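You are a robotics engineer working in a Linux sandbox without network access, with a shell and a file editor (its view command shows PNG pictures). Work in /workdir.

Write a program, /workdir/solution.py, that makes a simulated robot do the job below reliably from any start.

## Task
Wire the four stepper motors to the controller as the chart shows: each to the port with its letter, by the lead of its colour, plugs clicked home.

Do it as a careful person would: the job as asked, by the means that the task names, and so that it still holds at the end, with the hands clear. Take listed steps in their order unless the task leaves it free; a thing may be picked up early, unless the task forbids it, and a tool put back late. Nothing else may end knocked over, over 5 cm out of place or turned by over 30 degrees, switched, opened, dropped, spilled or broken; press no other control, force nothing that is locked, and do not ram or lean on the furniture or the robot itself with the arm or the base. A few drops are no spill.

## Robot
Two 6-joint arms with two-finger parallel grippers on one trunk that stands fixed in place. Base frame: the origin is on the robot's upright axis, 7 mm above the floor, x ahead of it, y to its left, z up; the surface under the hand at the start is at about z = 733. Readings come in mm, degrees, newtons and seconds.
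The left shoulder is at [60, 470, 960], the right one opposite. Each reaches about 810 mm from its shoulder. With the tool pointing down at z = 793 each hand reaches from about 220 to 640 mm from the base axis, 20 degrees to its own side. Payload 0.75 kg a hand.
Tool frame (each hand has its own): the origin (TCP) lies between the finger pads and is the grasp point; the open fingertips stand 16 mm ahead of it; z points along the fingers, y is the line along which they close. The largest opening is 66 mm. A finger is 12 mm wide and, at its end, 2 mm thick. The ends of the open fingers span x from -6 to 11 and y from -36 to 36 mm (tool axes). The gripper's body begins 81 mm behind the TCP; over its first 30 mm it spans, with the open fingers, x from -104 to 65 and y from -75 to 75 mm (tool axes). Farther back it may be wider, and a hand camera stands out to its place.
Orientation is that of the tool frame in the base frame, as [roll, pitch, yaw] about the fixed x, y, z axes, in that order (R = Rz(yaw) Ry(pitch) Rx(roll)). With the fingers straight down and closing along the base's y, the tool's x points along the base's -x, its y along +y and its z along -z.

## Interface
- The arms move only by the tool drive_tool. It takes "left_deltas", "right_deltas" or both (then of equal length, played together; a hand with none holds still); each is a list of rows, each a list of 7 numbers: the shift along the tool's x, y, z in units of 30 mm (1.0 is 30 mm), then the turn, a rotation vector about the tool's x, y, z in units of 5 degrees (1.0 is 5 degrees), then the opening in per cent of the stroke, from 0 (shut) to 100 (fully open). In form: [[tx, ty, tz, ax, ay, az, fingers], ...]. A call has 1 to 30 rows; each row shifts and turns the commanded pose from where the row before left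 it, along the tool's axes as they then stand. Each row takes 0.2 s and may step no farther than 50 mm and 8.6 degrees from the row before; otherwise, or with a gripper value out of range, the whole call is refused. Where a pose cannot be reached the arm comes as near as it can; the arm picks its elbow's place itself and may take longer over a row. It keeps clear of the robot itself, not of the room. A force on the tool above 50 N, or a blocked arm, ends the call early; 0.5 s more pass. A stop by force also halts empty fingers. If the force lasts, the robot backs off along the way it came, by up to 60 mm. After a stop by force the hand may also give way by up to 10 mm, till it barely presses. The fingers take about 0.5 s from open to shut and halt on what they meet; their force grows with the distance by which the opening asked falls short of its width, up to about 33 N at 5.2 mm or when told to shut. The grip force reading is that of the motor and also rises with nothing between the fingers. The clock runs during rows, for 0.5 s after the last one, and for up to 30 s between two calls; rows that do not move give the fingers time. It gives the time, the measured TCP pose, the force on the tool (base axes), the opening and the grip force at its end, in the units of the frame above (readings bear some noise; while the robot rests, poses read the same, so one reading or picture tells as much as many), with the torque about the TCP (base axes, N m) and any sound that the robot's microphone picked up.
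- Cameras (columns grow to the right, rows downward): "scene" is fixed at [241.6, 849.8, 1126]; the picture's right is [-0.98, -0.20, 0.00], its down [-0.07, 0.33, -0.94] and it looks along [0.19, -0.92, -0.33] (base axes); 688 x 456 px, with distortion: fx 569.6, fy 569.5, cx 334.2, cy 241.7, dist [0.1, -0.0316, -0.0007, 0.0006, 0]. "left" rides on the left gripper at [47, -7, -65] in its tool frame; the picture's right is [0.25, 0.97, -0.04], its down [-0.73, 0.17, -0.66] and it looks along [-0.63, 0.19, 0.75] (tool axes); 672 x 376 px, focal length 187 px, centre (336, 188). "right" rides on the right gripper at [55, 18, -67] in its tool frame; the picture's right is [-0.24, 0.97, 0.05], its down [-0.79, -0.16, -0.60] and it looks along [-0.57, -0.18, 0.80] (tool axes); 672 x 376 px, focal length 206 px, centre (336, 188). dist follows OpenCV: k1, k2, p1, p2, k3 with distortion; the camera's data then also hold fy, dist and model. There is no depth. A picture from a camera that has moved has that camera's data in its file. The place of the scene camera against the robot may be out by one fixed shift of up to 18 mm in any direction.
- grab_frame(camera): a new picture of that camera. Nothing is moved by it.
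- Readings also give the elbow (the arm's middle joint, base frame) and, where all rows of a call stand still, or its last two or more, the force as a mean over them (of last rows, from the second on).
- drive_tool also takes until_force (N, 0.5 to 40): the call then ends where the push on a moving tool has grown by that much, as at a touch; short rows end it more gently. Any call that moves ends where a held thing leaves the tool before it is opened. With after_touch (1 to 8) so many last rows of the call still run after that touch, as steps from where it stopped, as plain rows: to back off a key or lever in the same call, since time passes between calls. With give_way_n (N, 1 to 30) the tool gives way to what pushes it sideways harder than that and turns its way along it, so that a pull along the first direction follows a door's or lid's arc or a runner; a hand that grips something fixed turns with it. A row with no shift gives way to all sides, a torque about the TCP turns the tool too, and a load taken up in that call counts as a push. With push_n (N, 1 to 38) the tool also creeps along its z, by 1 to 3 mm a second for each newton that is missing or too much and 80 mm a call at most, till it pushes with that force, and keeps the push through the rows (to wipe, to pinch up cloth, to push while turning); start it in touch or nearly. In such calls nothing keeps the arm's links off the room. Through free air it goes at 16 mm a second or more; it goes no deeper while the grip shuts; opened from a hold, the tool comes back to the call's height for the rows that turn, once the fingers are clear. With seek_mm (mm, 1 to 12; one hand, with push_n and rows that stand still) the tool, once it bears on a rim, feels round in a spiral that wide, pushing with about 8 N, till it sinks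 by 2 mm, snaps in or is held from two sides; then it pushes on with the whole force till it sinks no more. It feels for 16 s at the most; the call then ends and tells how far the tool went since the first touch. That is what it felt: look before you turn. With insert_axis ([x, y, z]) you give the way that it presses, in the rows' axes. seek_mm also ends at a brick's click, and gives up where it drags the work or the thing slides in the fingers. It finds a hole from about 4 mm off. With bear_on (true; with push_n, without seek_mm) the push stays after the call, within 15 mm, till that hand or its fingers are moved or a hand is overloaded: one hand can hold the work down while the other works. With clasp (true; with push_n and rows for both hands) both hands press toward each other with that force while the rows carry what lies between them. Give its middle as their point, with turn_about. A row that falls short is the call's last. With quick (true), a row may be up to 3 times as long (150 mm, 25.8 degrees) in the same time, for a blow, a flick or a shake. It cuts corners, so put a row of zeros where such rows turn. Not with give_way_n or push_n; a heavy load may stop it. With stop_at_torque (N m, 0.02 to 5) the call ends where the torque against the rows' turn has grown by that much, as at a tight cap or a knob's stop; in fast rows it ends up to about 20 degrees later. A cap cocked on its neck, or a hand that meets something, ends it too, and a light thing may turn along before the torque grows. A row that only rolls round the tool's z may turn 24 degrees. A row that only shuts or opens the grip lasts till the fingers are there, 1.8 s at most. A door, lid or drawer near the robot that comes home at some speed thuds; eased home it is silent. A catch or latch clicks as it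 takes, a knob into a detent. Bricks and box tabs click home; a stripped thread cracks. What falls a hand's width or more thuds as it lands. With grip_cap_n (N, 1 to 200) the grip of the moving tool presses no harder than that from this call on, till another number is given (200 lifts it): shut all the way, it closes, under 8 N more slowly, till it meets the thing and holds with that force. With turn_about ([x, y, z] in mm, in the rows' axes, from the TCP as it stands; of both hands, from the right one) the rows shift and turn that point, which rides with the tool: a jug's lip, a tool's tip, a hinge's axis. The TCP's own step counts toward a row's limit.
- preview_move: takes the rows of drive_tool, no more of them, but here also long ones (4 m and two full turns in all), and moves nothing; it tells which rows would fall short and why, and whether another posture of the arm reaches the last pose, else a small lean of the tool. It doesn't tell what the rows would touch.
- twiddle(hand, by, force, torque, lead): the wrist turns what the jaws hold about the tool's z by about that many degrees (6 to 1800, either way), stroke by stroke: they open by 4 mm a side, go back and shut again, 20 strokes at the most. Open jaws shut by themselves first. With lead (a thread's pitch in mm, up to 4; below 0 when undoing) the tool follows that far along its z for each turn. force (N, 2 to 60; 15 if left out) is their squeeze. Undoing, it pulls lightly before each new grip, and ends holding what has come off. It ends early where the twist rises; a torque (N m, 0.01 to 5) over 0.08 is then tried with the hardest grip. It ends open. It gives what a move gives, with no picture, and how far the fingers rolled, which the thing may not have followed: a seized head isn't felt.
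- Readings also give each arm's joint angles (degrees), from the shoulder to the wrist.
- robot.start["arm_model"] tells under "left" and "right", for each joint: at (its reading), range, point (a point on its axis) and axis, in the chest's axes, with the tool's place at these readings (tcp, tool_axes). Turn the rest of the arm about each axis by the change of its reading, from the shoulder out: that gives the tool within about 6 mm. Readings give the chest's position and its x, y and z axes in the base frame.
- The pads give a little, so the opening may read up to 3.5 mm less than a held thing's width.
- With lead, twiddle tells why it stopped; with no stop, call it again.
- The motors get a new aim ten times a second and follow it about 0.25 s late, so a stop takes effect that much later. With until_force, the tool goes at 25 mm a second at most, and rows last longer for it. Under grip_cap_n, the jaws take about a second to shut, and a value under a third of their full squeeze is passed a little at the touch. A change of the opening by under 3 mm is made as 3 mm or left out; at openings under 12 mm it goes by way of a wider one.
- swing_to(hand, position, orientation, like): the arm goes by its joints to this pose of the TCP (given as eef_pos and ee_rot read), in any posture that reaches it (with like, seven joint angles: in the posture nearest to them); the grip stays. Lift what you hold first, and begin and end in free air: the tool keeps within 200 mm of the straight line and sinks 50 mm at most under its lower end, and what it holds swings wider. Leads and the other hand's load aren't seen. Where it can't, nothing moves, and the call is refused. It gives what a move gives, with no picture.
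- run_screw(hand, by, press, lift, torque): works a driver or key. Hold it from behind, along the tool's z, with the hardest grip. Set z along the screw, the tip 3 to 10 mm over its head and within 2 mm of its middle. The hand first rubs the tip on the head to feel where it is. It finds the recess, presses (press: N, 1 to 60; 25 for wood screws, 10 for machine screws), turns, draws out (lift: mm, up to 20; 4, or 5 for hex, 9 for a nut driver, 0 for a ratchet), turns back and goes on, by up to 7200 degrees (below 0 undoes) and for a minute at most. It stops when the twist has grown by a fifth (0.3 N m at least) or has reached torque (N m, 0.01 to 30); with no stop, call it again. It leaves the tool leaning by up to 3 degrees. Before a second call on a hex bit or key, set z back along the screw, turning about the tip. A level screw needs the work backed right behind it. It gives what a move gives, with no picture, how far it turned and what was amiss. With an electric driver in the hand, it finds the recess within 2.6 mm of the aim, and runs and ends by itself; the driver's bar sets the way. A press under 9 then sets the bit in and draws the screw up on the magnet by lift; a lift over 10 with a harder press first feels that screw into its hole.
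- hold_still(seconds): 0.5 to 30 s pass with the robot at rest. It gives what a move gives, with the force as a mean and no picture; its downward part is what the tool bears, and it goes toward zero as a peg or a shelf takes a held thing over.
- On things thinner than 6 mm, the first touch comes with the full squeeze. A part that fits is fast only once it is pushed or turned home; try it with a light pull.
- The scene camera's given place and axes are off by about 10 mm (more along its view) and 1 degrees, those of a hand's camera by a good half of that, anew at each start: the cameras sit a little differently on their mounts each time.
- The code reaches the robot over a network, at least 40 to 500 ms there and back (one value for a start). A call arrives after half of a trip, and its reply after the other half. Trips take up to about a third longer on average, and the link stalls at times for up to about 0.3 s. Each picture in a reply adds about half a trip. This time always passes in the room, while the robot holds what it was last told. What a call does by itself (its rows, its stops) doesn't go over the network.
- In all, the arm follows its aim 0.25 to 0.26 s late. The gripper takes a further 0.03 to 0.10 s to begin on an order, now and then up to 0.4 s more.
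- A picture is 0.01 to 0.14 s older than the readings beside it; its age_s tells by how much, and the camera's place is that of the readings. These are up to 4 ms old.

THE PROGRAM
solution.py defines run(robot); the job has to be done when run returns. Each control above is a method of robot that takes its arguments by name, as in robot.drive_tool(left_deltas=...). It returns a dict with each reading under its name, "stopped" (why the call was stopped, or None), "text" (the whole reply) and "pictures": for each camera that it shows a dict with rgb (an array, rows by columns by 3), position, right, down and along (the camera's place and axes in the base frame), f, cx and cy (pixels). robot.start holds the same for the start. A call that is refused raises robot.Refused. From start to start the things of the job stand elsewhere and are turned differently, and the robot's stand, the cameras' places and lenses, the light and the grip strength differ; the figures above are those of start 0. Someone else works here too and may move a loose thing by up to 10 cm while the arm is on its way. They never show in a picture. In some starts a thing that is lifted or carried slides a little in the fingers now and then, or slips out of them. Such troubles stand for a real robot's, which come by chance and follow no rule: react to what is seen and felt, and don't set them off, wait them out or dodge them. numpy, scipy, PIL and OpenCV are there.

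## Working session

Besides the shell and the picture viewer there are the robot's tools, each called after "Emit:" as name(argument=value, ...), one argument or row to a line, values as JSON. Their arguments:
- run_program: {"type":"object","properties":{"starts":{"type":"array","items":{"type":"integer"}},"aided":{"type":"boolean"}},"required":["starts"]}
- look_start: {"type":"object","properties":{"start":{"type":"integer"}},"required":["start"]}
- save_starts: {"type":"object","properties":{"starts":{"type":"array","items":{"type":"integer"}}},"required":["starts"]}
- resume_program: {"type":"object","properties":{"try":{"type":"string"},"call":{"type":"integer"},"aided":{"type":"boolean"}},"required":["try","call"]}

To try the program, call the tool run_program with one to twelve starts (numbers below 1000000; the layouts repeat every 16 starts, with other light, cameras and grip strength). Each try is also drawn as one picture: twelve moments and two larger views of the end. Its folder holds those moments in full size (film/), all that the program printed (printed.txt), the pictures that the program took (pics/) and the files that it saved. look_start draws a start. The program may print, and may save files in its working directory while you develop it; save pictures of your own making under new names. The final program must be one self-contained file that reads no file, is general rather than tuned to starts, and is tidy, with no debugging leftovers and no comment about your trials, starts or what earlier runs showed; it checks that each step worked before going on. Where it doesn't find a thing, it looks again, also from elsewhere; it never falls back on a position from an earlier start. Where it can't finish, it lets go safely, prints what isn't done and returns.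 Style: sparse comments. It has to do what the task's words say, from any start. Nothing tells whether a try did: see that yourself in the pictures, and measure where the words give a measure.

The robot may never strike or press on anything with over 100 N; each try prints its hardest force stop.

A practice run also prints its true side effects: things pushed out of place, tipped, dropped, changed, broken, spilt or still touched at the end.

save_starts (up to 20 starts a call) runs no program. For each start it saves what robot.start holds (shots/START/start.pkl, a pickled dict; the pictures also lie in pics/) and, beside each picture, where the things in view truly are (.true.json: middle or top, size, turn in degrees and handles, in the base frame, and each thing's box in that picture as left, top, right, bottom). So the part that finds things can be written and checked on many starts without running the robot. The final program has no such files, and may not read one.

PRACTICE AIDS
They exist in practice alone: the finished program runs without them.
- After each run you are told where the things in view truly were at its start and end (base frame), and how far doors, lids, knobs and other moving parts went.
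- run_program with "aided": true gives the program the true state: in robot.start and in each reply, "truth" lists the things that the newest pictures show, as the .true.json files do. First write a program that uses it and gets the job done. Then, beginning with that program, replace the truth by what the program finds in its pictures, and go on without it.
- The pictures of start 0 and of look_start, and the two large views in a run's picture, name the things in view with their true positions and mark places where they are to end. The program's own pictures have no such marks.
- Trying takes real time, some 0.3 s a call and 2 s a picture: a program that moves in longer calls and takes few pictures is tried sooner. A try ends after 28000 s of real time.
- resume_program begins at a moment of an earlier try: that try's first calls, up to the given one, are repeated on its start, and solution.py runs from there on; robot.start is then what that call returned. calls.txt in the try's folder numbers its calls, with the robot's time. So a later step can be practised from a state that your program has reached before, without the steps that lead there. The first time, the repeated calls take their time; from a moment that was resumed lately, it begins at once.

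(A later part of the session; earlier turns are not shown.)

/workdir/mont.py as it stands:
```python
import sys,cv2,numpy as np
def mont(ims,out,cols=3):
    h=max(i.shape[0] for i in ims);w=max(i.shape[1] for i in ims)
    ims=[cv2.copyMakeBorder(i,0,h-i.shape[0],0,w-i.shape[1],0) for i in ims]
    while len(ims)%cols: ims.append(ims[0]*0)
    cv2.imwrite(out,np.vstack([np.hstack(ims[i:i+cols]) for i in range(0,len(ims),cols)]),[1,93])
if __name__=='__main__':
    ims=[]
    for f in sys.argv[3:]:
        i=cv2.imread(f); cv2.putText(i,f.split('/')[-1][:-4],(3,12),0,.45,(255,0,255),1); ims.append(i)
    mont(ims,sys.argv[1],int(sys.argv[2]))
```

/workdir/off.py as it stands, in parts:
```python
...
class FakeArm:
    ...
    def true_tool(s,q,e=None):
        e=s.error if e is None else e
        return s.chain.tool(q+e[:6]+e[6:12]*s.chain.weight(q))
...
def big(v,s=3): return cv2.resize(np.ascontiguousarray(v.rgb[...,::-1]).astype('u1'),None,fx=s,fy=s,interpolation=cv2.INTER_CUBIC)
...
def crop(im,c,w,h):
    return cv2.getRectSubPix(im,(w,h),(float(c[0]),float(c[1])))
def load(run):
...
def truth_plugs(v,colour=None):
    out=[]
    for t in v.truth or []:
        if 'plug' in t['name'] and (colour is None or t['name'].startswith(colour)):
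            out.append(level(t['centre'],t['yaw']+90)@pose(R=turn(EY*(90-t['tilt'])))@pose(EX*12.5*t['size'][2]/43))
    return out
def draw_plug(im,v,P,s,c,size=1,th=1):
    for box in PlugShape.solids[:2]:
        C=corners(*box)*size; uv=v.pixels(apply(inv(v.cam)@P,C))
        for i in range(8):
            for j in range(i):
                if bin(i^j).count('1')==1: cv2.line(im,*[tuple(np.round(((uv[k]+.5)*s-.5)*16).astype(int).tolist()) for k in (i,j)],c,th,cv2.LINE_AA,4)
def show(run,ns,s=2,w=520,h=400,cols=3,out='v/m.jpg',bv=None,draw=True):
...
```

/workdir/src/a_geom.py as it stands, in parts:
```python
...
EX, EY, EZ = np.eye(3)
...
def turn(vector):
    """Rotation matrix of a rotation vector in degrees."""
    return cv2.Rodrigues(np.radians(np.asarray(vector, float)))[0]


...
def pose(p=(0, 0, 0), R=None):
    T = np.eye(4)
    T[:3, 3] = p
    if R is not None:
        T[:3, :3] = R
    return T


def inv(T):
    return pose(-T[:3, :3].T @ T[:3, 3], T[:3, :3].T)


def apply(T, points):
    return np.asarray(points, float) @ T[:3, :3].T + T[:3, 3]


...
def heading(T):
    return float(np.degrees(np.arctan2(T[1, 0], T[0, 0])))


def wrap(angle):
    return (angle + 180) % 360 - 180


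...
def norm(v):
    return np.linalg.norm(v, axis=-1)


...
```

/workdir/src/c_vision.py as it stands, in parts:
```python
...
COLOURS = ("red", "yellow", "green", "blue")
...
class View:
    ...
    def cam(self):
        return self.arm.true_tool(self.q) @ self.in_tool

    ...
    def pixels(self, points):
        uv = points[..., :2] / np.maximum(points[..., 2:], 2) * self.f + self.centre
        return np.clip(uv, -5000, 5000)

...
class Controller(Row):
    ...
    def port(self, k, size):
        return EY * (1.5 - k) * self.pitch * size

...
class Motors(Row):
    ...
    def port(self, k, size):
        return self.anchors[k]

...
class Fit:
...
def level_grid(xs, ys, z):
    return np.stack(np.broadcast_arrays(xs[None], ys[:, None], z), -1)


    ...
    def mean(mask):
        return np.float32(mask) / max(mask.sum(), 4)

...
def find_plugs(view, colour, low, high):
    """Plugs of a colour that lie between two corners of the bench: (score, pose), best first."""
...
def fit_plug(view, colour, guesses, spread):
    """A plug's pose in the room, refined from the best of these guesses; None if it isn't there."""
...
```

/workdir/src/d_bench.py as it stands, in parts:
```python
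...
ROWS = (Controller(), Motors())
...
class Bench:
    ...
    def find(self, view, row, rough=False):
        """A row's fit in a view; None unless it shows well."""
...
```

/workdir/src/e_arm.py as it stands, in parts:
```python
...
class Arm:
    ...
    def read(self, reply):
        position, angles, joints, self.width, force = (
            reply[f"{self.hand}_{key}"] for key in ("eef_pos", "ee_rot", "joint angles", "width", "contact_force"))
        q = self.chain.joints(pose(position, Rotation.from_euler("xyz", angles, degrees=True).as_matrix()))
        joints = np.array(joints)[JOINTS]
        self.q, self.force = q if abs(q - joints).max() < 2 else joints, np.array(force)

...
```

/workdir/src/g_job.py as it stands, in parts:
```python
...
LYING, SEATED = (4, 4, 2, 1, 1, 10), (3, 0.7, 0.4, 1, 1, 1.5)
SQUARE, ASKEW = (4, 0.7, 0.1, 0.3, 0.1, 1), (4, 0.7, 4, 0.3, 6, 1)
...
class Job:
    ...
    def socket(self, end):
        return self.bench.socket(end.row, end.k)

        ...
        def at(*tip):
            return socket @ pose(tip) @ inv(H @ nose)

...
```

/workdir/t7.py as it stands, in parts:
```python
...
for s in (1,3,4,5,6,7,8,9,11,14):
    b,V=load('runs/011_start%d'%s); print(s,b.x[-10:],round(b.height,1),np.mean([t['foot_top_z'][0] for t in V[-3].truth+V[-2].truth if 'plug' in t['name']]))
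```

```bash
cd /workdir && for s in 0 2; do grep -v "  plug\|sight" runs/016_start$s/notes.txt | grep -B3 -A2 "heard: snap" | grep -v TEXT | cut -c8-130; echo; done
```

```text
#262   push 14 0 [ 7.05  0.72 -0.49] [-29.4 -12.1   6.1] [-5.88  0.09 -1.33 -1.98 -0.44  0.61]
#263   push 14 5 [ 7.42  0.92 -0.63] [-6.4 14.2 -5.8] [-5.88 -1.79 -0.06 -1.83 -0.5  -0.42]
#264   push 17 0 [ 7.63  1.16 -0.87] [-33.3 -13.4   7.6] [-6.03  0.06 -1.94 -1.85 -0.54  0.74]
#265   push 17 5 [ 9.06  1.29 -1.2 ] [-5.7 14.1 -8.7] [-5.94 -2.   -0.32 -2.05 -0.39 -0.32]
#266   push 20 0 [ 9.29  1.48 -1.23] [-36.2 -16.7   4.7] [-6.06 -0.13 -2.18 -2.04 -0.62  0.68]

#322   push 14 0 [ 4.63 -2.13 -1.45] [-27.    1.5   8.3] [-3.48  0.51 -2.53 -1.09  0.38  0.04]
#323   push 14 5 [ 6.07 -2.33 -1.67] [-20.8   0.4   9.8] [-2.56  0.38 -2.45  0.45  1.2  -0.56]
#324   push 17 0 [ 6.3  -2.24 -1.72] [-27.6  -0.6  10.3] [-4.27  0.34 -2.81 -1.25  0.93  0.18]
#325   push 17 5 [ 8.75 -2.36 -2.5 ] [-21.1   0.7   3.5] [-3.    0.1  -2.45 -1.    1.41  0.8 ]
#326   push 20 0 [ 9.48 -2.2  -2.86] [-33.1  -4.1  10.4] [-4.81  0.12 -3.05 -1.15  1.15  0.02]

#747   push 23 0 [7.62 0.64 1.71] [-36.2  -9.7   4.8] [-5.98 -0.51 -2.31 -1.39 -0.48  0.55]
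#748   push 23 5 [7.84 0.32 1.57] [-19.9   5.6  -4.6] [-5.99 -2.09 -0.99 -2.25 -0.88  0.34]
#749   push 26 0 [7.86 0.55 1.74] [-38.5 -10.7   7.1] [-5.98 -0.64 -2.6  -1.88 -0.96  0.72]
#750   push 24 5 [9.12 0.47 1.58] [-18.8   4.1  -5. ] [-5.87 -2.24 -0.83 -2.83 -0.89  1.13]
#751   push 29 0 [9.33 0.62 1.35] [-42.5 -14.8   6.5] [-5.91 -0.84 -2.98 -1.98 -0.93  0.87]

#824   push 23 0 [ 7.41  0.76 -2.68] [-39.9   3.3  10.1] [-6.2   0.08 -2.99 -2.85  0.32  1.29]
#825 INSERT False probe 0 [ 7.12  0.88 -2.36] [ 32.24  33.25 109.01 -61.29  20.79 -85.92]
#829 GAP yellow lead to Y of the controller 2.44 False
#834   push 14 0 [ 8.94  0.08 -0.55] [-25.4   2.8   5.5] [-3.63  0.43 -2.   -1.22  1.07  0.49]
#835   push 17 0 [ 9.38  0.42 -1.05] [-32.1   0.8  10. ] [-4.68  0.41 -2.4  -2.19  0.72  0.75]

#930   push 8 0 [ 3.57 -0.33 -1.11] [-15.7   2.1   3.2] [-2.73  0.61 -1.3  -1.22  0.44  0.29]
#931   push 12 0 [ 5.68 -0.51 -1.43] [-22.4   2.6   4.8] [-3.94  0.38 -1.47 -1.78  0.21  0.97]
#932   push 14 0 [ 6.05 -0.57 -1.5 ] [-26.4   3.7   8. ] [-4.73  0.47 -2.1  -0.93  0.14  0.09]
#933   push 14 5 [ 9.55 -0.41 -1.54] [-20.    2.7   4.4] [-3.65  0.22 -1.65 -0.7   0.93  1.02]
#934   push 17 0 [ 9.82 -0.38 -1.71] [-29.7   2.7   8.6] [-5.74  0.26 -2.15 -1.62  0.67  0.9 ]

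#1055   push 17 0 [ 6.6   1.24 -0.51] [-35.  -23.2   5.4] [-5.65 -0.77 -0.34 -2.23 -1.49  1.12]
#1060 GAP red lead to X of the motors 2.95 False
#1065   push 14 0 [6.15 0.95 0.04] [-24.6  -9.1   3.6] [-5.69 -0.61  0.21 -2.3  -1.08  0.89]
#1066   push 14 5 [ 8.72  1.02 -0.47] [ -0.9  20.  -10.2] [-5.45 -2.67  1.42 -2.35 -1.22  0.61]
#1067   push 17 0 [ 9.15  1.3  -0.58] [-32.9 -19.8   5.7] [-5.62 -0.66 -0.45 -2.18 -1.1   1.09]

#1101   push 17 0 [ 5.85 -0.82 -1.38] [-31.9  15.2   4.2] [-6.05 -0.09 -1.74 -2.04 -1.14  0.06]
#1102   push 17 5 [ 7.6  -1.19 -1.79] [-27.5  12.7   0.8] [-5.25 -0.25 -1.62 -1.87 -0.47  1.08]
#1103   push 20 0 [ 7.69 -1.46 -2.05] [-34.8  16.8   3.2] [-6.03 -0.36 -2.   -2.41 -1.3  -0.44]
#1104   push 20 5 [ 9.73 -1.69 -2.33] [-31.4  15.2   2.2] [-5.14 -0.33 -2.18 -2.26 -0.47  0.69]
#1105   push 23 0 [ 9.83 -1.8  -2.48] [-40.7  20.7   3.2] [-6.04 -0.6  -2.27 -2.61 -1.77 -0.74]

#1198   push 23 0 [ 7.15  0.38 -2.23] [-37.2   6.6   6.7] [-6.18 -0.21 -2.86 -2.18 -1.18 -0.47]
#1199   push 23 5 [ 8.62 -0.34 -3.23] [-33.    9.    4.6] [-5.3  -0.27 -3.06 -1.83  0.01  0.54]
#1200   push 26 0 [ 8.77 -0.34 -3.57] [-38.6   9.2   2.8] [-6.1  -0.36 -3.3  -2.59 -1.33 -0.27]
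#1201   push 24 5 [10.43 -0.41 -4.29] [-34.3   9.3   2. ] [-5.28 -0.37 -2.94 -2.51 -0.59  0.91]
#1202   push 29 0 [10.5  -0.58 -4.45] [-42.2  10.4   3.6] [-6.14 -0.54 -3.76 -2.47 -1.64 -0.64]

#172   push 8 0 [ 3.48 -0.05  0.26] [-16.2  -3.4   7.3] [-2.84  0.25 -0.72 -1.24  0.38  0.09]
#173   push 12 0 [ 4.24 -0.2   0.13] [-25.3  -5.6   8. ] [-4.43  0.1  -0.97 -1.84  0.16  0.2 ]
#174   push 14 0 [ 4.57 -0.23  0.05] [-29.1  -4.1  10.2] [-5.18  0.09 -1.37 -1.23  0.32 -0.85]
#175   push 14 5 [ 7.74 -0.46  0.36] [-8.3 11.7 -3.5] [-4.72 -1.29  0.16 -1.99  0.62 -0.39]
#176   push 17 0 [ 7.98 -0.41  0.24] [-32.2  -6.2   8.8] [-5.81  0.06 -1.49 -2.43  0.46  0.13]

#209   push 14 0 [ 4.29 -0.17  0.44] [-25.6   9.1   3.7] [-5.23 -0.03 -1.04 -2.    0.08  0.62]
#210   push 17 0 [ 6.01 -0.1   0.22] [-26.4   4.4   2.2] [-5.76 -0.31 -1.04 -2.27 -0.24  1.11]
#211   push 20 0 [ 6.09 -0.21  0.11] [-32.4  13.1   3.5] [-5.95 -0.34 -1.69 -2.01 -0.62  0.97]
#212   push 20 5 [ 8.53 -0.18 -0.08] [-28.5  11.9   2.2] [-5.09 -0.57 -1.36 -1.96 -0.02  1.33]
#213   push 23 0 [ 8.55 -0.47 -0.3 ] [-39.1  17.6   4.3] [-6.02 -0.59 -1.87 -2.2  -1.05  0.71]

#244   push 4 0 [ 1.91 -0.29  0.34] [-9.9 -0.5  7.1] [-1.4   0.41 -0.52 -0.07  0.56 -0.44]
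#245   push 8 0 [ 3.45 -0.12  0.4 ] [-15.    0.4   6.4] [-2.27  0.24 -0.86 -1.17  0.81  0.56]
#246   push 12 0 [4.51 0.   0.07] [-20.9  -1.6   6. ] [-3.13  0.06 -1.32 -1.04  0.96 -0.32]
#247   push 14 0 [8.24 0.12 0.57] [-16.9   1.1   0.5] [-3.11 -0.02 -1.19 -0.84  1.55 -0.25]
#248   push 17 0 [ 9.01  0.02 -0.01] [-27.2   1.7   5.9] [-4.1  -0.1  -1.85 -1.2   1.3  -0.73]

#277   push 4 0 [ 1.72 -0.02  0.07] [-14.   -4.7   6.7] [-1.57  0.39 -0.8  -0.55  0.45 -0.42]
#278   push 8 0 [ 3.62 -0.4   0.1 ] [-17.5  -2.1   7.1] [-2.68  0.17 -0.93 -1.1   0.65  0.19]
#279   push 12 0 [ 4.24 -0.07  0.06] [-23.6  -1.    8.4] [-3.95  0.1  -1.3  -1.64  0.77  0.1 ]
#280   push 14 0 [ 7.26 -0.77  0.24] [-21.5  -1.5   3.6] [-4.11 -0.02 -1.27 -1.65  1.13  0.03]
#281   push 17 0 [ 7.83 -0.6   0.28] [-29.1  -1.7   6.4] [-5.29 -0.04 -1.83 -1.39  1.26 -0.92]

#376   push 8 0 [ 3.76 -0.38 -0.27] [-15.    4.3   3.2] [-3.52  0.08 -0.35 -1.6  -0.59  0.48]
#377   push 12 0 [ 4.85 -0.42 -0.46] [-27.7  14.6   5.5] [-5.09  0.21 -1.08 -1.72 -0.32  0.52]
#378   push 14 0 [ 5.08 -0.52 -0.61] [-31.7  14.8   5.5] [-5.94  0.12 -1.12 -1.97 -0.77  0.91]
#379   push 14 5 [ 8.61 -0.16 -0.54] [-23.1  10.3   1.9] [-5.09 -0.03 -0.97 -1.83  0.15  1.37]
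#380   push 17 0 [ 8.71 -0.53 -0.81] [-31.5  14.8   5.3] [-5.99 -0.03 -1.64 -1.7  -0.86  0.65]

#500   push 17 0 [ 6.36 -0.49  0.34] [-33.9   9.7   8.1] [-5.69  0.14 -1.98 -1.33 -0.2   0.86]
#501   push 17 5 [ 6.97 -0.51  0.09] [-29.1   9.1   4.6] [-5.    0.16 -2.03 -1.44  0.5   1.51]
#502   push 20 0 [ 7.08 -0.71 -0.17] [-37.8  13.2   8.1] [-6.02 -0.06 -2.26 -1.22 -0.51  0.45]
#503   push 20 5 [ 8.99 -0.28 -0.08] [-28.5   9.    4. ] [-5.08 -0.03 -2.21 -1.81  0.5   1.64]
#504   push 23 0 [ 9.01 -0.54 -0.37] [-39.5  13.6   5.5] [-5.99 -0.2  -2.59 -1.61 -0.71  0.82]

#532   creep 0.3 [-0.23 -1.85  0.87]
#533   push 4 0 [ 1.3  -1.04  0.65] [-16.5  14.    5.6] [-2.    0.43 -0.66 -0.56 -0.39  0.14]
#534   push 8 0 [ 3.66 -0.69  0.6 ] [-19.3  10.6   4.1] [-3.71  0.25 -0.77 -0.88 -0.21 -0.05]
#535   push 12 0 [ 7.17 -0.66  0.54] [-23.8  12.8   2.1] [-5.28  0.06 -0.67 -1.88 -0.12  0.64]
#536   push 14 0 [ 8.45 -0.67  0.17] [-29.1  15.9   4.1] [-5.83 -0.01 -1.16 -1.17 -0.68  0.23]

#597   push 4 0 [ 0.46 -1.22  1.35] [-12.   -6.7   4.5] [-1.98  0.05 -0.07 -1.11 -0.16  0.49]
#598   push 8 0 [ 2.41 -0.93  1.44] [-16.5  -6.5   4.7] [-3.57 -0.05 -0.33 -1.14  0.04 -0.11]
#599   push 12 0 [ 3.87 -0.66  1.24] [-21.   -4.6   4.3] [-5.15 -0.05 -0.72 -1.67  0.43  0.22]
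#600   push 14 0 [ 7.74 -0.95  1.42] [-18.7  -2.8   1. ] [-5.59 -0.25 -0.72 -1.36  0.83 -0.16]
#601   push 17 0 [ 7.8  -0.83  1.18] [-26.   -6.5   2.8] [-6.03 -0.39 -1.07 -2.33  0.27 -0.26]

#768   push 1 2 [0.18 0.11 0.07] [ 7.   7.7 -5.2] [ 0.08 -1.93  1.36 -1.13 -0.54  1.04]
#769   push 4 0 [ 1.57  1.65 -2.48] [-13.2  -8.1   3.1] [-1.92 -0.55  0.61 -1.77 -0.79  0.85]
#770   push 8 0 [ 4.62  2.17 -2.46] [-21.6  -9.3   5.9] [-3.38 -0.31  0.08 -1.79 -0.83  0.67]
#771   push 12 0 [ 8.25  2.17 -2.86] [-21.9  -5.4   4.8] [-4.84 -0.36 -0.35 -2.31 -0.52  1.07]
#772   push 14 0 [ 8.76  1.95 -2.79] [-31.5 -10.2   5.9] [-5.77 -0.26 -0.65 -2.58 -0.88  0.58]

#858   push 17 0 [ 4.94 -1.92 -0.79] [-31.7  12.2   4. ] [-5.94  0.25 -1.95 -1.62 -1.15  0.38]
#859   push 17 5 [ 6.58 -2.31 -0.95] [-27.1  10.1   1.2] [-5.2   0.26 -2.08 -2.18 -0.15  1.14]
#860   push 20 0 [ 6.81 -2.58 -1.21] [-36.1  15.7   3.1] [-5.82  0.16 -2.43 -2.05 -1.11  0.91]
#861   push 20 5 [ 8.22 -2.42 -1.41] [-31.3  14.2   2. ] [-5.26  0.03 -2.31 -2.1  -0.78  1.04]
#862   push 23 0 [ 8.14 -2.59 -1.69] [-40.8  20.3   3.1] [-5.95 -0.25 -2.22 -2.04 -2.23  0.66]
```

```bash
cd /workdir && cat > t13.py <<'E'
from off import *
import re
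EST={'sq':SQUARE,'z':(4,.7,2,.3,.1,1),'z1':(4,.7,2,.3,1,1),'ask':ASKEW}
for run in sys.argv[1:]:
    b,V=load(run); M={m['n']:m for m in b.log['moves']}; b.seen={*ROWS,*b.arms.values()}
    notes=open(run+'/notes.txt').read()
    starts=[int(n)-1 for n in re.findall(r'#(\d+)   creep -7',notes)]
    works=[(int(n),c,l,r) for n,c,l,r in re.findall(r'#(\d+) WORK (\w+) lead to (\w) of the (\w+)',notes)]
    last=[m for m in b.log['moves'] if len(m['truth'])==8][-1]['truth']
    zs=[(t['centre'][2]+sum(t['foot_top_z']))/3 for m in b.log['moves'][-60:] for t in m['truth']]; zs=np.array(zs); zs=zs[zs>b.height+25].mean()
    print(run,'height',b.height,'seated z',zs,'size',b.size)
    for v,l in zip(V,b.log['views']):
        if v.n not in starts: continue
        _,col,let,rn=[w for w in works if w[0]<v.n][-1]; row=ROWS[rn=='motors']; k=('XYZE','ZXEY')[rn=='motors'].index(let)
        b.x=v.x; S0=b.socket(row,k); fit=b.find(v,row)
        S=pose(apply(v.cam@fit.T,row.port(k,fit.size)),S0[:3,:3]) if fit else S0
        tool=v.arm.true_tool(v.q); P=l['plugs'][0][1]
        ms=[M[n] for n in range(v.n-1,v.n+5) if n in M]
        d=[];tl=[]
        for m in ms:
            c=apply(v.arm.true_tool(m['q'])@inv(tool)@P,-12.5*EX*b.size)
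            ts=[t for t in m['truth'] if t['name'].startswith(col) and norm(t['centre']-c)<15]
            if ts: t=ts[0]; d.append(np.r_[t['centre'][:2],(t['centre'][2]+sum(t['foot_top_z']))/3]-c); tl.append((t['tilt'],wrap(t['yaw']+90-heading(S0))))
        if not d: continue
        C=apply(P,-12.5*EX*b.size)+np.mean(d,0)
        out='%4d %s %-6s %s tilt %s sock z err %.1f model %.1f |'%(v.n,v.arm.hand[0],col,rn[0],np.mean(tl,0).round(1),S[2,3]-zs,S0[2,3]-zs)
        for name,sp in EST.items():
            Q=fit_plug(v,col,[P],sp)
            if Q is None: out+=' None'; continue
            e=S0[:3,:3].T@(apply(Q,-12.5*EX*b.size)-C)
            out+=' %s y%5.1f z%5.1f p%5.1f |'%(name,e[1],e[2]-(S[2,3]-zs),-np.degrees(np.arcsin(Q[2,0])))
        print(out)
E
python3 t13.py runs/016_start0 runs/016_start2
```

```text
runs/016_start0 height 733.3791877598223 seated z 762.7416666666667 size 0.9838684687646879
 132 l blue   c tilt [87.  -1.3] sock z err -1.1 model -1.0 | sq y  2.2 z -2.9 p  0.2 | z y  2.3 z -2.3 p  0.2 | z1 y  2.3 z -2.2 p  0.3 | ask y  2.3 z -2.2 p  0.3 |
 166 l blue   c tilt [93.4  2.3] sock z err -1.3 model -1.0 | sq y  1.8 z -3.7 p -0.1 | z y  2.4 z -1.0 p -0.1 | z1 y  2.3 z -1.2 p -2.0 | ask y  1.9 z -2.9 p -5.2 |
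 238 r blue   m tilt [88.   0.5] sock z err -0.5 model -0.7 | sq y  4.1 z -1.9 p  0.0 | z y  3.8 z -1.0 p  0.1 | z1 y  4.0 z -1.5 p -0.2 | ask y  4.0 z -1.7 p -0.7 |
 313 l red    c tilt [85.  -1.3] sock z err -1.8 model -1.0 | sq y  2.1 z -2.2 p -0.0 | z y  2.4 z -1.2 p  0.0 | z1 y  2.6 z -0.5 p  0.8 | ask y  2.7 z  0.0 p  1.4 |
 383 r red    m tilt [86.  -0.3] sock z err -1.0 model -0.7 | sq y  4.1 z -4.4 p  0.0 | z y  4.1 z -4.3 p  0.0 | z1 y  4.0 z -3.9 p  0.2 | ask y  3.8 z -2.6 p  1.3 |
 418 r red    m tilt [88.   0.5] sock z err -1.1 model -0.7 | sq y  3.9 z -4.6 p -0.1 | z y  3.5 z -2.3 p -0.1 | z1 y  3.6 z -2.8 p -0.8 | ask y  3.6 z -2.7 p -1.3 |
 452 r red    m tilt [88.2 -0.1] sock z err -0.9 model -0.7 | sq y  4.8 z -4.9 p -0.2 | z y  4.1 z -1.9 p -0.2 | z1 y  4.3 z -2.5 p -0.9 | ask y  4.2 z -2.1 p -1.3 |
 504 r yellow m tilt [87.   0.3] sock z err -0.4 model -0.7 | sq y  3.5 z -1.9 p  0.3 | z y  3.5 z -1.8 p  0.3 | z1 y  3.6 z -1.9 p  0.1 | ask y  3.6 z -2.1 p -0.3 |
 524 r yellow m tilt [87.  -0.1] sock z err -0.6 model -0.7 | sq y  3.5 z -1.9 p  0.2 | z y  3.5 z -2.0 p  0.2 | z1 y  3.6 z -2.4 p -0.1 | ask y  3.6 z -2.5 p -0.4 |
 544 r yellow m tilt [87.6  0.3] sock z err -0.6 model -0.7 | sq y  3.2 z -1.9 p  0.1 | z y  3.2 z -1.7 p  0.1 | z1 y  3.2 z -1.7 p  0.0 | ask y  3.2 z -1.7 p  0.0 |
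 589 r yellow m tilt [90.  -0.3] sock z err -0.5 model -0.7 | sq y  2.9 z  2.7 p  0.4 | z y  3.3 z  0.7 p  0.3 | z1 y  3.4 z -0.1 p -0.6 | ask y  3.5 z -0.8 p -1.6 |
 623 r yellow m tilt [90.  -0.7] sock z err -0.2 model -0.7 | sq y  2.9 z  2.3 p  0.0 | z y  3.2 z  0.8 p  0.0 | z1 y  3.4 z -0.2 p -1.2 | ask y  3.6 z -1.3 p -2.7 |
 657 r yellow m tilt [91.  -0.9] sock z err -0.5 model -0.7 | sq y  3.4 z  2.4 p  0.0 | z y  3.7 z  1.3 p  0.0 | z1 y  3.9 z  0.3 p -1.3 | ask y  4.2 z -0.9 p -2.8 |
 712 r yellow m tilt [90.  -0.7] sock z err -0.4 model -0.7 | sq y  3.0 z  2.5 p  0.4 | z y  3.3 z  0.9 p  0.4 | z1 y  3.3 z  0.6 p -0.4 | ask y  3.6 z -1.1 p -2.3 |
 778 l yellow c tilt [85.  -1.1] sock z err -1.5 model -1.0 | sq y  1.8 z -3.0 p  0.2 | z y  1.6 z -3.7 p  0.2 | z1 y  1.5 z -3.9 p -0.0 | ask y  1.5 z -4.1 p -0.3 |
 812 l yellow c tilt [86.  -0.9] sock z err -1.5 model -1.0 | sq y  1.6 z -2.9 p  0.1 | z y  1.5 z -3.0 p  0.1 | z1 y  1.5 z -3.3 p -0.5 | ask y  1.4 z -3.7 p -1.1 |
 923 l green  c tilt [88.  -0.3] sock z err -1.6 model -1.0 | sq y  2.4 z -1.0 p  0.4 | z y  2.5 z -1.0 p  0.4 | z1 y  2.3 z -2.1 p -0.8 | ask y  2.2 z -2.7 p -1.8 |
 997 r red    m tilt [87.8  0.5] sock z err -1.1 model -0.7 | sq y  3.9 z -2.0 p  0.5 | z y  3.8 z -1.4 p  0.5 | z1 y  3.8 z -1.5 p  0.6 | ask y  3.8 z -1.2 p  0.8 |
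1020 r red    m tilt [90.  -0.7] sock z err -1.0 model -0.7 | sq y  3.7 z -2.1 p  0.3 | z y  3.3 z -0.5 p  0.3 | z1 y  3.4 z -0.8 p -0.3 | ask y  3.3 z -0.8 p -0.8 |
1091 l green  m tilt [87.8 -0.3] sock z err -0.6 model -0.7 | sq y  2.1 z -2.1 p  0.3 | z y  2.1 z -2.1 p  0.3 | z1 y  2.1 z -2.3 p -0.1 | ask y  2.1 z -2.7 p -0.6 |
1151 l blue   c tilt [85.  -0.5] sock z err -1.0 model -1.0 | sq y  2.2 z -2.7 p -0.0 | z y  2.1 z -3.1 p -0.0 | z1 y  2.1 z -3.2 p -0.2 | ask y  2.1 z -3.4 p -0.4 |
1185 l blue   c tilt [85.6 -0.5] sock z err -1.2 model -1.0 | sq y  2.3 z -2.5 p  0.3 | z y  2.2 z -2.9 p  0.3 | z1 y  2.2 z -3.1 p -0.1 | ask y  2.1 z -3.4 p -0.6 |
runs/016_start2 height 743.4833567833211 seated z 773.6016949152543 size 0.9480876363424438
 165 r red    m tilt [94.  -0.1] sock z err -1.2 model -1.0 | sq y -2.5 z  1.0 p  0.1 | z y -2.4 z  0.8 p  0.1 | z1 y -2.3 z  0.4 p -1.7 | ask y -2.0 z -1.0 p -4.5 |
 200 l yellow c tilt [90.   0.3] sock z err -2.2 model -2.2 | sq y -1.4 z  1.3 p  0.2 | z y -1.7 z  0.3 p  0.2 | z1 y -2.0 z -0.9 p -0.8 | ask y -2.1 z -1.6 p -2.0 |
 238 r yellow m tilt [89.8  0.3] sock z err -0.4 model -1.0 | sq y -2.2 z  0.6 p  0.4 | z y -2.0 z -0.3 p  0.4 | z1 y -2.0 z -0.2 p  0.5 | ask y -2.0 z -0.3 p  0.5 |
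 271 r blue   m tilt [93.4  0.3] sock z err -0.7 model -1.0 | sq y -2.8 z  0.7 p  0.4 | z y -2.7 z  0.3 p  0.4 | z1 y -2.6 z -0.2 p -0.8 | ask y -2.2 z -1.6 p -3.0 |
 369 l green  c tilt [92.   1.1] sock z err -2.2 model -2.2 | sq y -1.6 z  1.0 p  0.0 | z y -2.0 z -0.5 p  0.0 | z1 y -2.1 z -0.7 p -1.1 | ask y -2.2 z -1.2 p -2.3 |
 489 l red    c tilt [88.8  0.3] sock z err -2.3 model -2.2 | sq y -2.2 z  1.2 p  0.3 | z y -2.7 z -0.7 p  0.3 | z1 y -2.8 z -1.0 p -0.2 | ask y -2.8 z -1.5 p -1.0 |
 527 l blue   c tilt [89.8  0.5] sock z err -2.1 model -2.2 | sq y -2.1 z  1.1 p  0.6 | z y -2.7 z -0.6 p  0.5 | z1 y -2.7 z -1.1 p -0.5 | ask y -3.0 z -2.3 p -1.9 |
 575 r green  m tilt [90.6  0.3] sock z err -1.3 model -1.0 | sq y -2.5 z  0.8 p -0.1 | z y -2.2 z -0.3 p -0.1 | z1 y -2.2 z -0.4 p -0.1 | ask y -2.1 z -0.7 p -0.4 |
 725 r green  m tilt [89.8 -1.3] sock z err -1.5 model -1.0 | sq y -1.7 z -2.8 p  0.6 | z y -2.1 z -1.1 p  0.6 | z1 y -2.1 z -1.2 p  0.4 | ask y -2.1 z -1.2 p  0.2 |
 759 r green  m tilt [90.6  1.3] sock z err -1.6 model -1.0 | sq y -1.5 z -2.8 p -0.1 | z y -2.2 z -0.6 p -0.1 | z1 y -2.1 z -0.8 p -0.4 | ask y -2.1 z -0.8 p -0.8 |
 848 l yellow c tilt [88.   0.1] sock z err -2.4 model -2.2 | sq y -1.8 z -0.2 p -0.2 | z y -1.8 z -0.7 p -0.2 | z1 y -1.8 z -0.6 p  0.4 | ask y -1.9 z -0.1 p  1.9 |
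```

```bash
cd /workdir && python3 -c "
from off import *
show('runs/016_start0',[335,341,347,483,486,888,891,897,901],s=2,w=520,h=380,out='v/a.jpg')
show('runs/016_start2',[426,429,437,622,806,793,606,309,290],s=2,w=520,h=380,out='v/b.jpg')
"; grep -E "#(341|486|891|901) " runs/016_start0/notes.txt; grep -E "#(429|622|806) " runs/016_start2/notes.txt
```

```text
 588.7 #341   plug 38 0.73 1.0 [-3.9   2.93 -3.26  1.01 -0.2   8.19]
 588.7 #341   plug 24 0.43 0.97 [ 2.92  8.3  -0.62 -0.73  2.12  8.39]
 588.7 #341 TROUBLE its plug has moved
 832.7 #486   plug 40 0.95 1.0 [-1.37  0.06  2.05  0.56  0.35  1.83]
 832.7 #486   plug 34 0.67 1.0 [  6.18  12.79   1.81  -1.6    1.69 -14.78]
 832.7 #486 TROUBLE its plug has moved
1417.5 #891   plug 47 1.0 0.31 [ 0.92 -0.11 -0.21  0.06 -0.53  0.56]
1417.5 #891   plug 27 0.57 0.29 [-4.55  8.12 -0.94  1.32 -1.13 -7.55]
1417.5 #891 TROUBLE its plug has gone
1441.5 #901   plug 46 0.98 0.33 [ 0.41  0.5  -0.2   0.1  -0.45  0.5 ]
1441.5 #901   plug 30 0.64 0.31 [-5.84 10.08 -2.11  1.4  -0.37 -9.47]
1441.5 #901 TROUBLE its plug has gone
 682.5 #429   plug 38 0.97 0.02 [-0.06  0.48 -1.4   0.3   0.    0.28]
 682.5 #429   plug 26 0.7 0.12 [-5.86  6.52  1.25 -1.25  1.2  -5.29]
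 682.5 #429 TROUBLE its plug has gone
 970.6 #622 sight right motors (124, 0.94, array([ 0.16, -0.13,  0.01, -0.1 , -0.13, -0.07]))
 970.6 #622   plug 23 0.51 1.0 [ 0.11  0.14 -0.1   0.67 -0.17  0.66]
 970.6 #622   plug 20 0.44 0.89 [ 0.59 -0.04 -0.08  0.42 -0.17  0.54]
 970.6 #622 TROUBLE its plug isn't in the socket
1247.2 #806 sight left controller (164, 1.0, array([ 0.45,  0.29,  0.09, -0.03, -0.42, -0.01]))
1247.2 #806   plug 4 0.08 0.0 [-0.23 -0.17 -0.   -0.02 -0.   -0.21]
1247.2 #806   plug 7 0.14 0.0 [-1.17  0.84 -0.03  0.06  0.01  0.13]
1247.2 #806 TROUBLE its plug isn't in the socket
```

View /workdir/v/a.jpg

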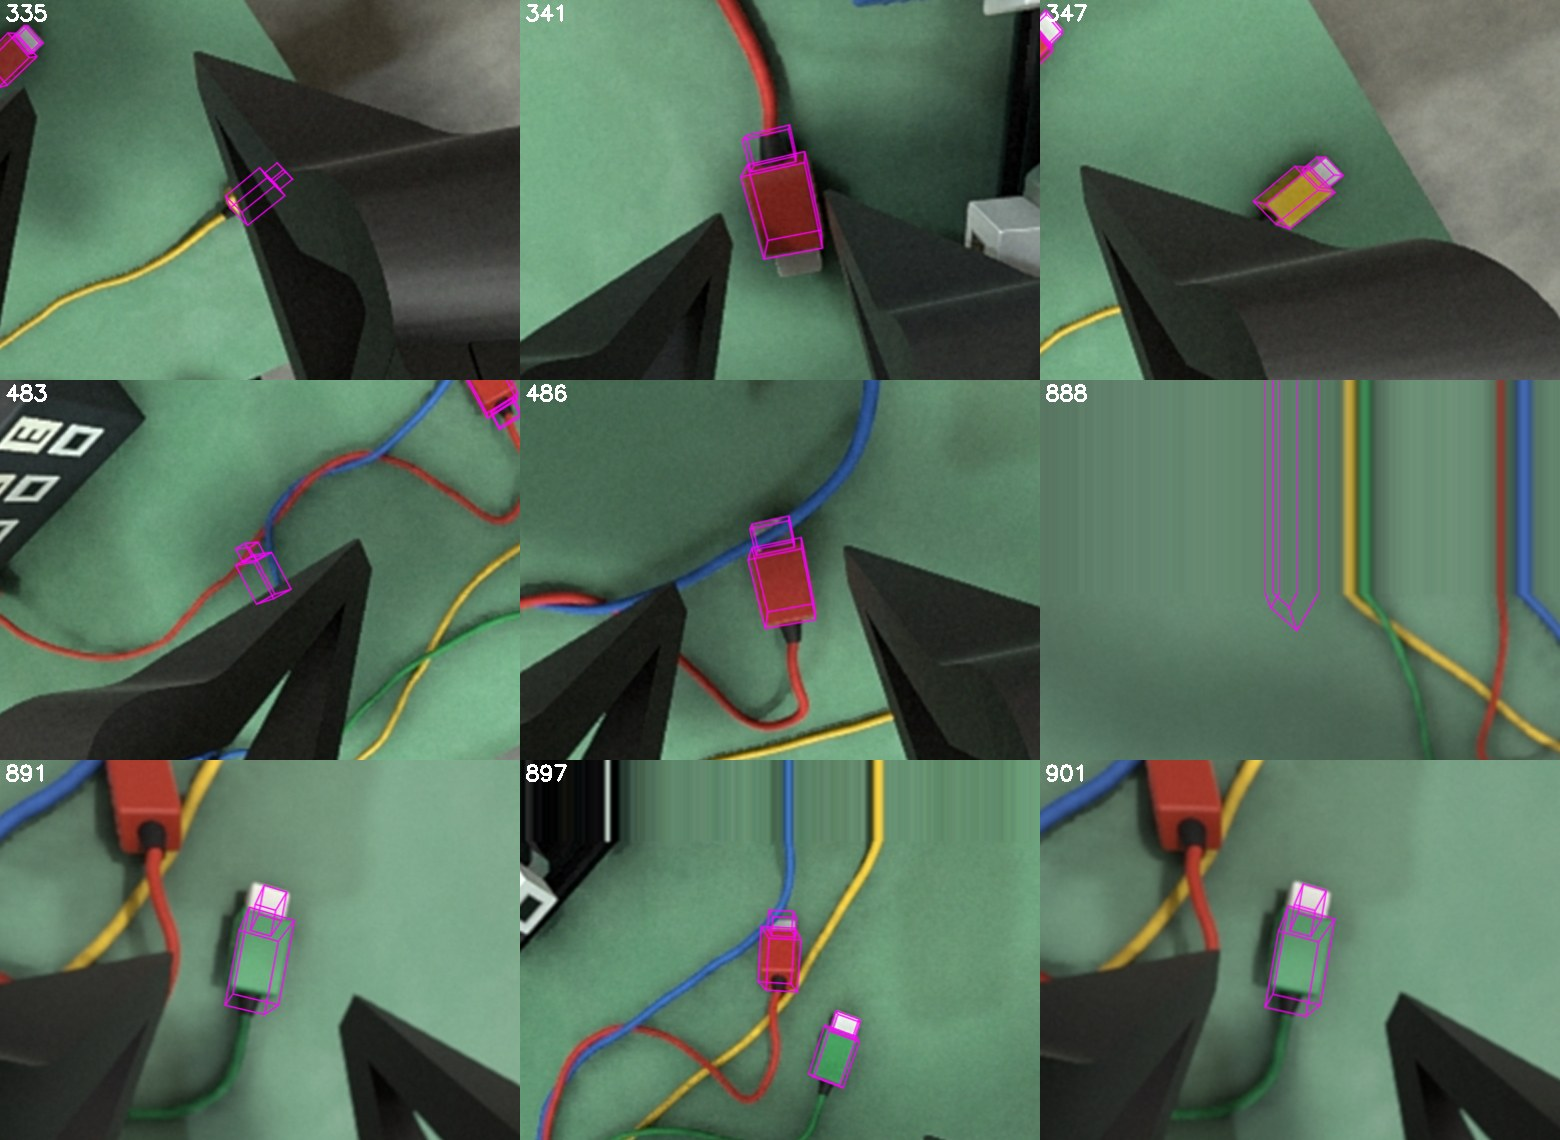

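View /workdir/v/b.jpg

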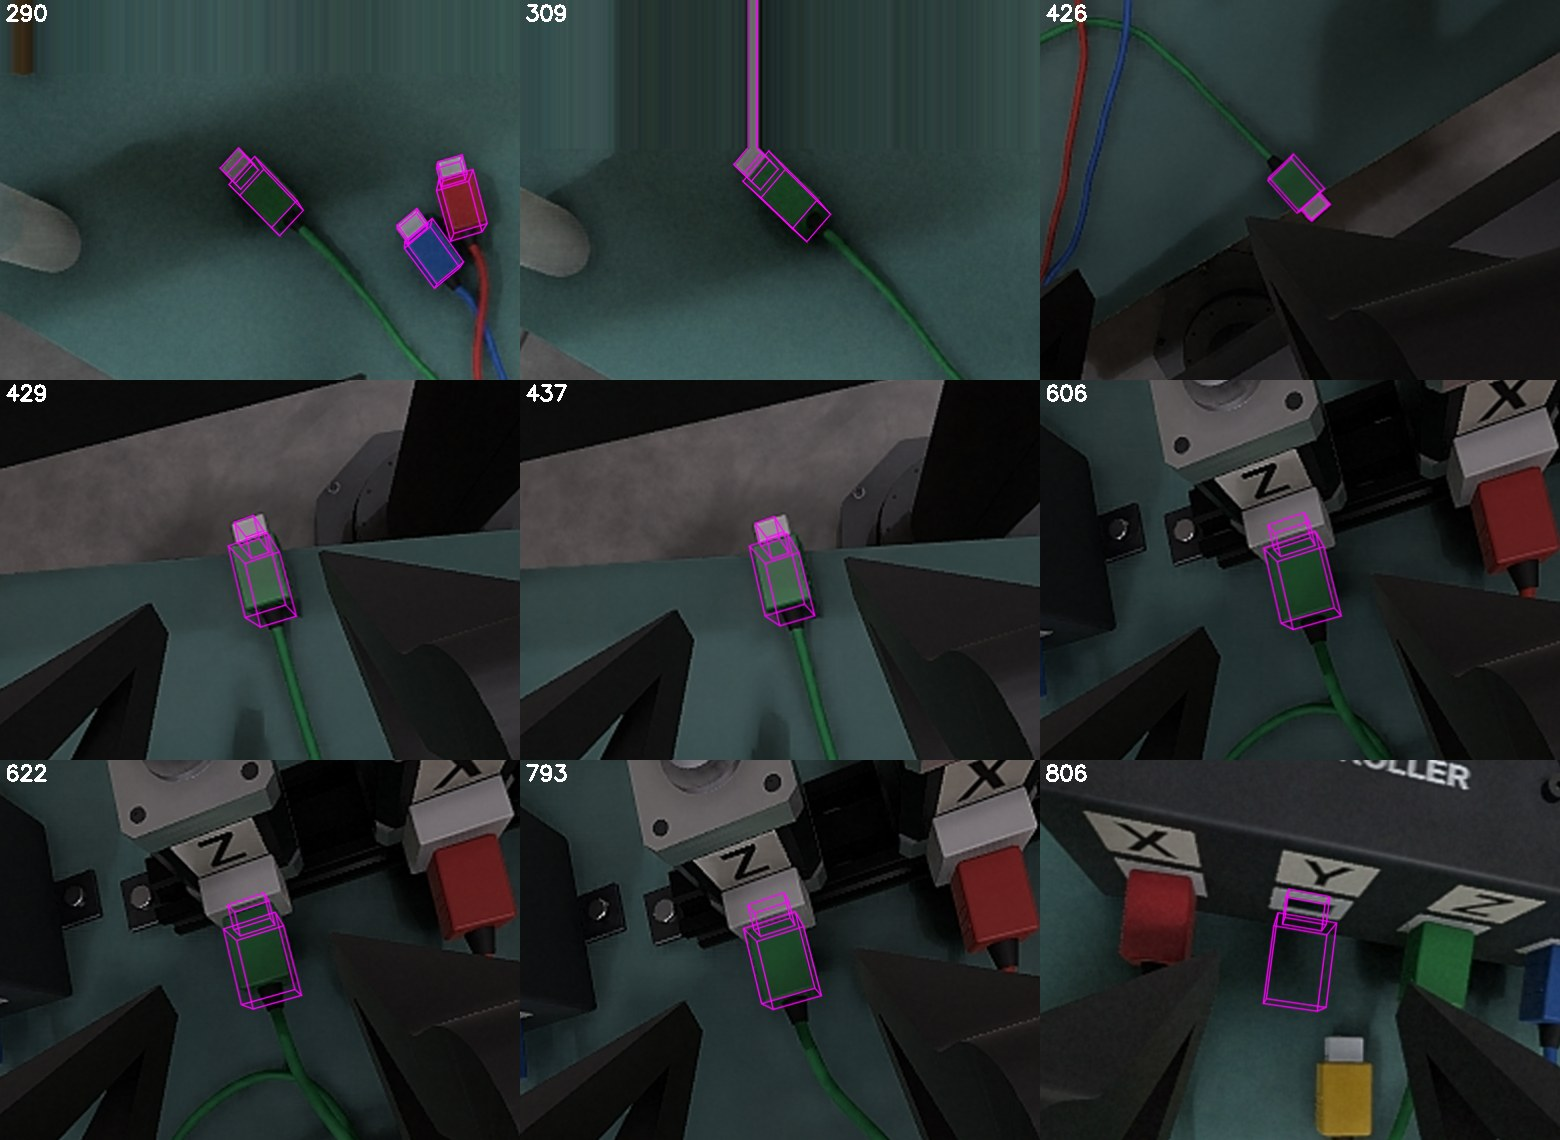

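```bash
cd /workdir && cat > t14.py <<'E'
from off import *
# plug finder against truth over all views with open fingers
ims=[];E=[];miss=flip=tot=nofit=0
for run in sys.argv[1:]:
    b,V=load(run); xs=b.x.copy()
    for v in V[14:]:
        if v.width<24: continue
        for c in COLOURS:
            for T in truth_plugs(v,c):
                if abs(T[2,3]-b.height-7)>6: continue
                ctr=apply(T,-13*EX); d=norm(ctr-v.cam[:3,3])
                if d>260 or v.at('clear',apply(T,level_grid(np.arange(-34.,9),np.arange(-9.,9),5))).mean()<.9: continue
                tot+=1
                ps=[P for s,P in find_plugs(v,c,ctr-30,ctr+30) if norm(apply(P,-13*EX)-ctr)<15]; bad=None
                P=fit_lying(v,c,ps[0] if ps else T)
                if not ps: miss+=1; bad='miss'
                if P is None: nofit+=1; bad=(bad or '')+'nofit'
                elif abs(wrap(heading(P)-heading(T)))>20: flip+=1; bad='flip'
                else: E.append(np.r_[P[:3,3]-T[:3,3],wrap(heading(P)-heading(T))])
                if bad:
                    im=big(v,3)
                    if P is not None: draw_plug(im,v,P,3,(255,0,255),b.size)
                    im=crop(im,v.pixels(apply(inv(v.cam),ctr))*3,240,240); cv2.putText(im,'%s %d %s'%(run[-2:],v.n,bad),(3,15),0,.5,(255,255,255),1); ims.append(im)
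print(tot,'miss',miss,'nofit',nofit,'flip',flip,np.mean(E,0),np.std(E,0))
ims=ims[:35]
while len(ims)%7 or not ims: ims.append(np.zeros((240,240,3),'u1'))
cv2.imwrite('v/m.jpg',np.vstack([np.hstack(ims[i:i+7]) for i in range(0,len(ims),7)]))
E
cat >> off.py <<'E'
if 'fit_lying' not in globals():
    def fit_lying(v,c,P): return fit_plug(v,c,[P, P @ pose(EZ * 2, turn(EX * 90))], LYING)
E
time python3 t14.py runs/016_start0 runs/016_start2
```

```text
206 miss 5 nofit 6 flip 1 [ 2.    0.55 -0.61 -0.3 ] [1.93 1.95 1.22 2.11]
real	0m25.579s
user	0m24.343s
sys	0m1.439s
```

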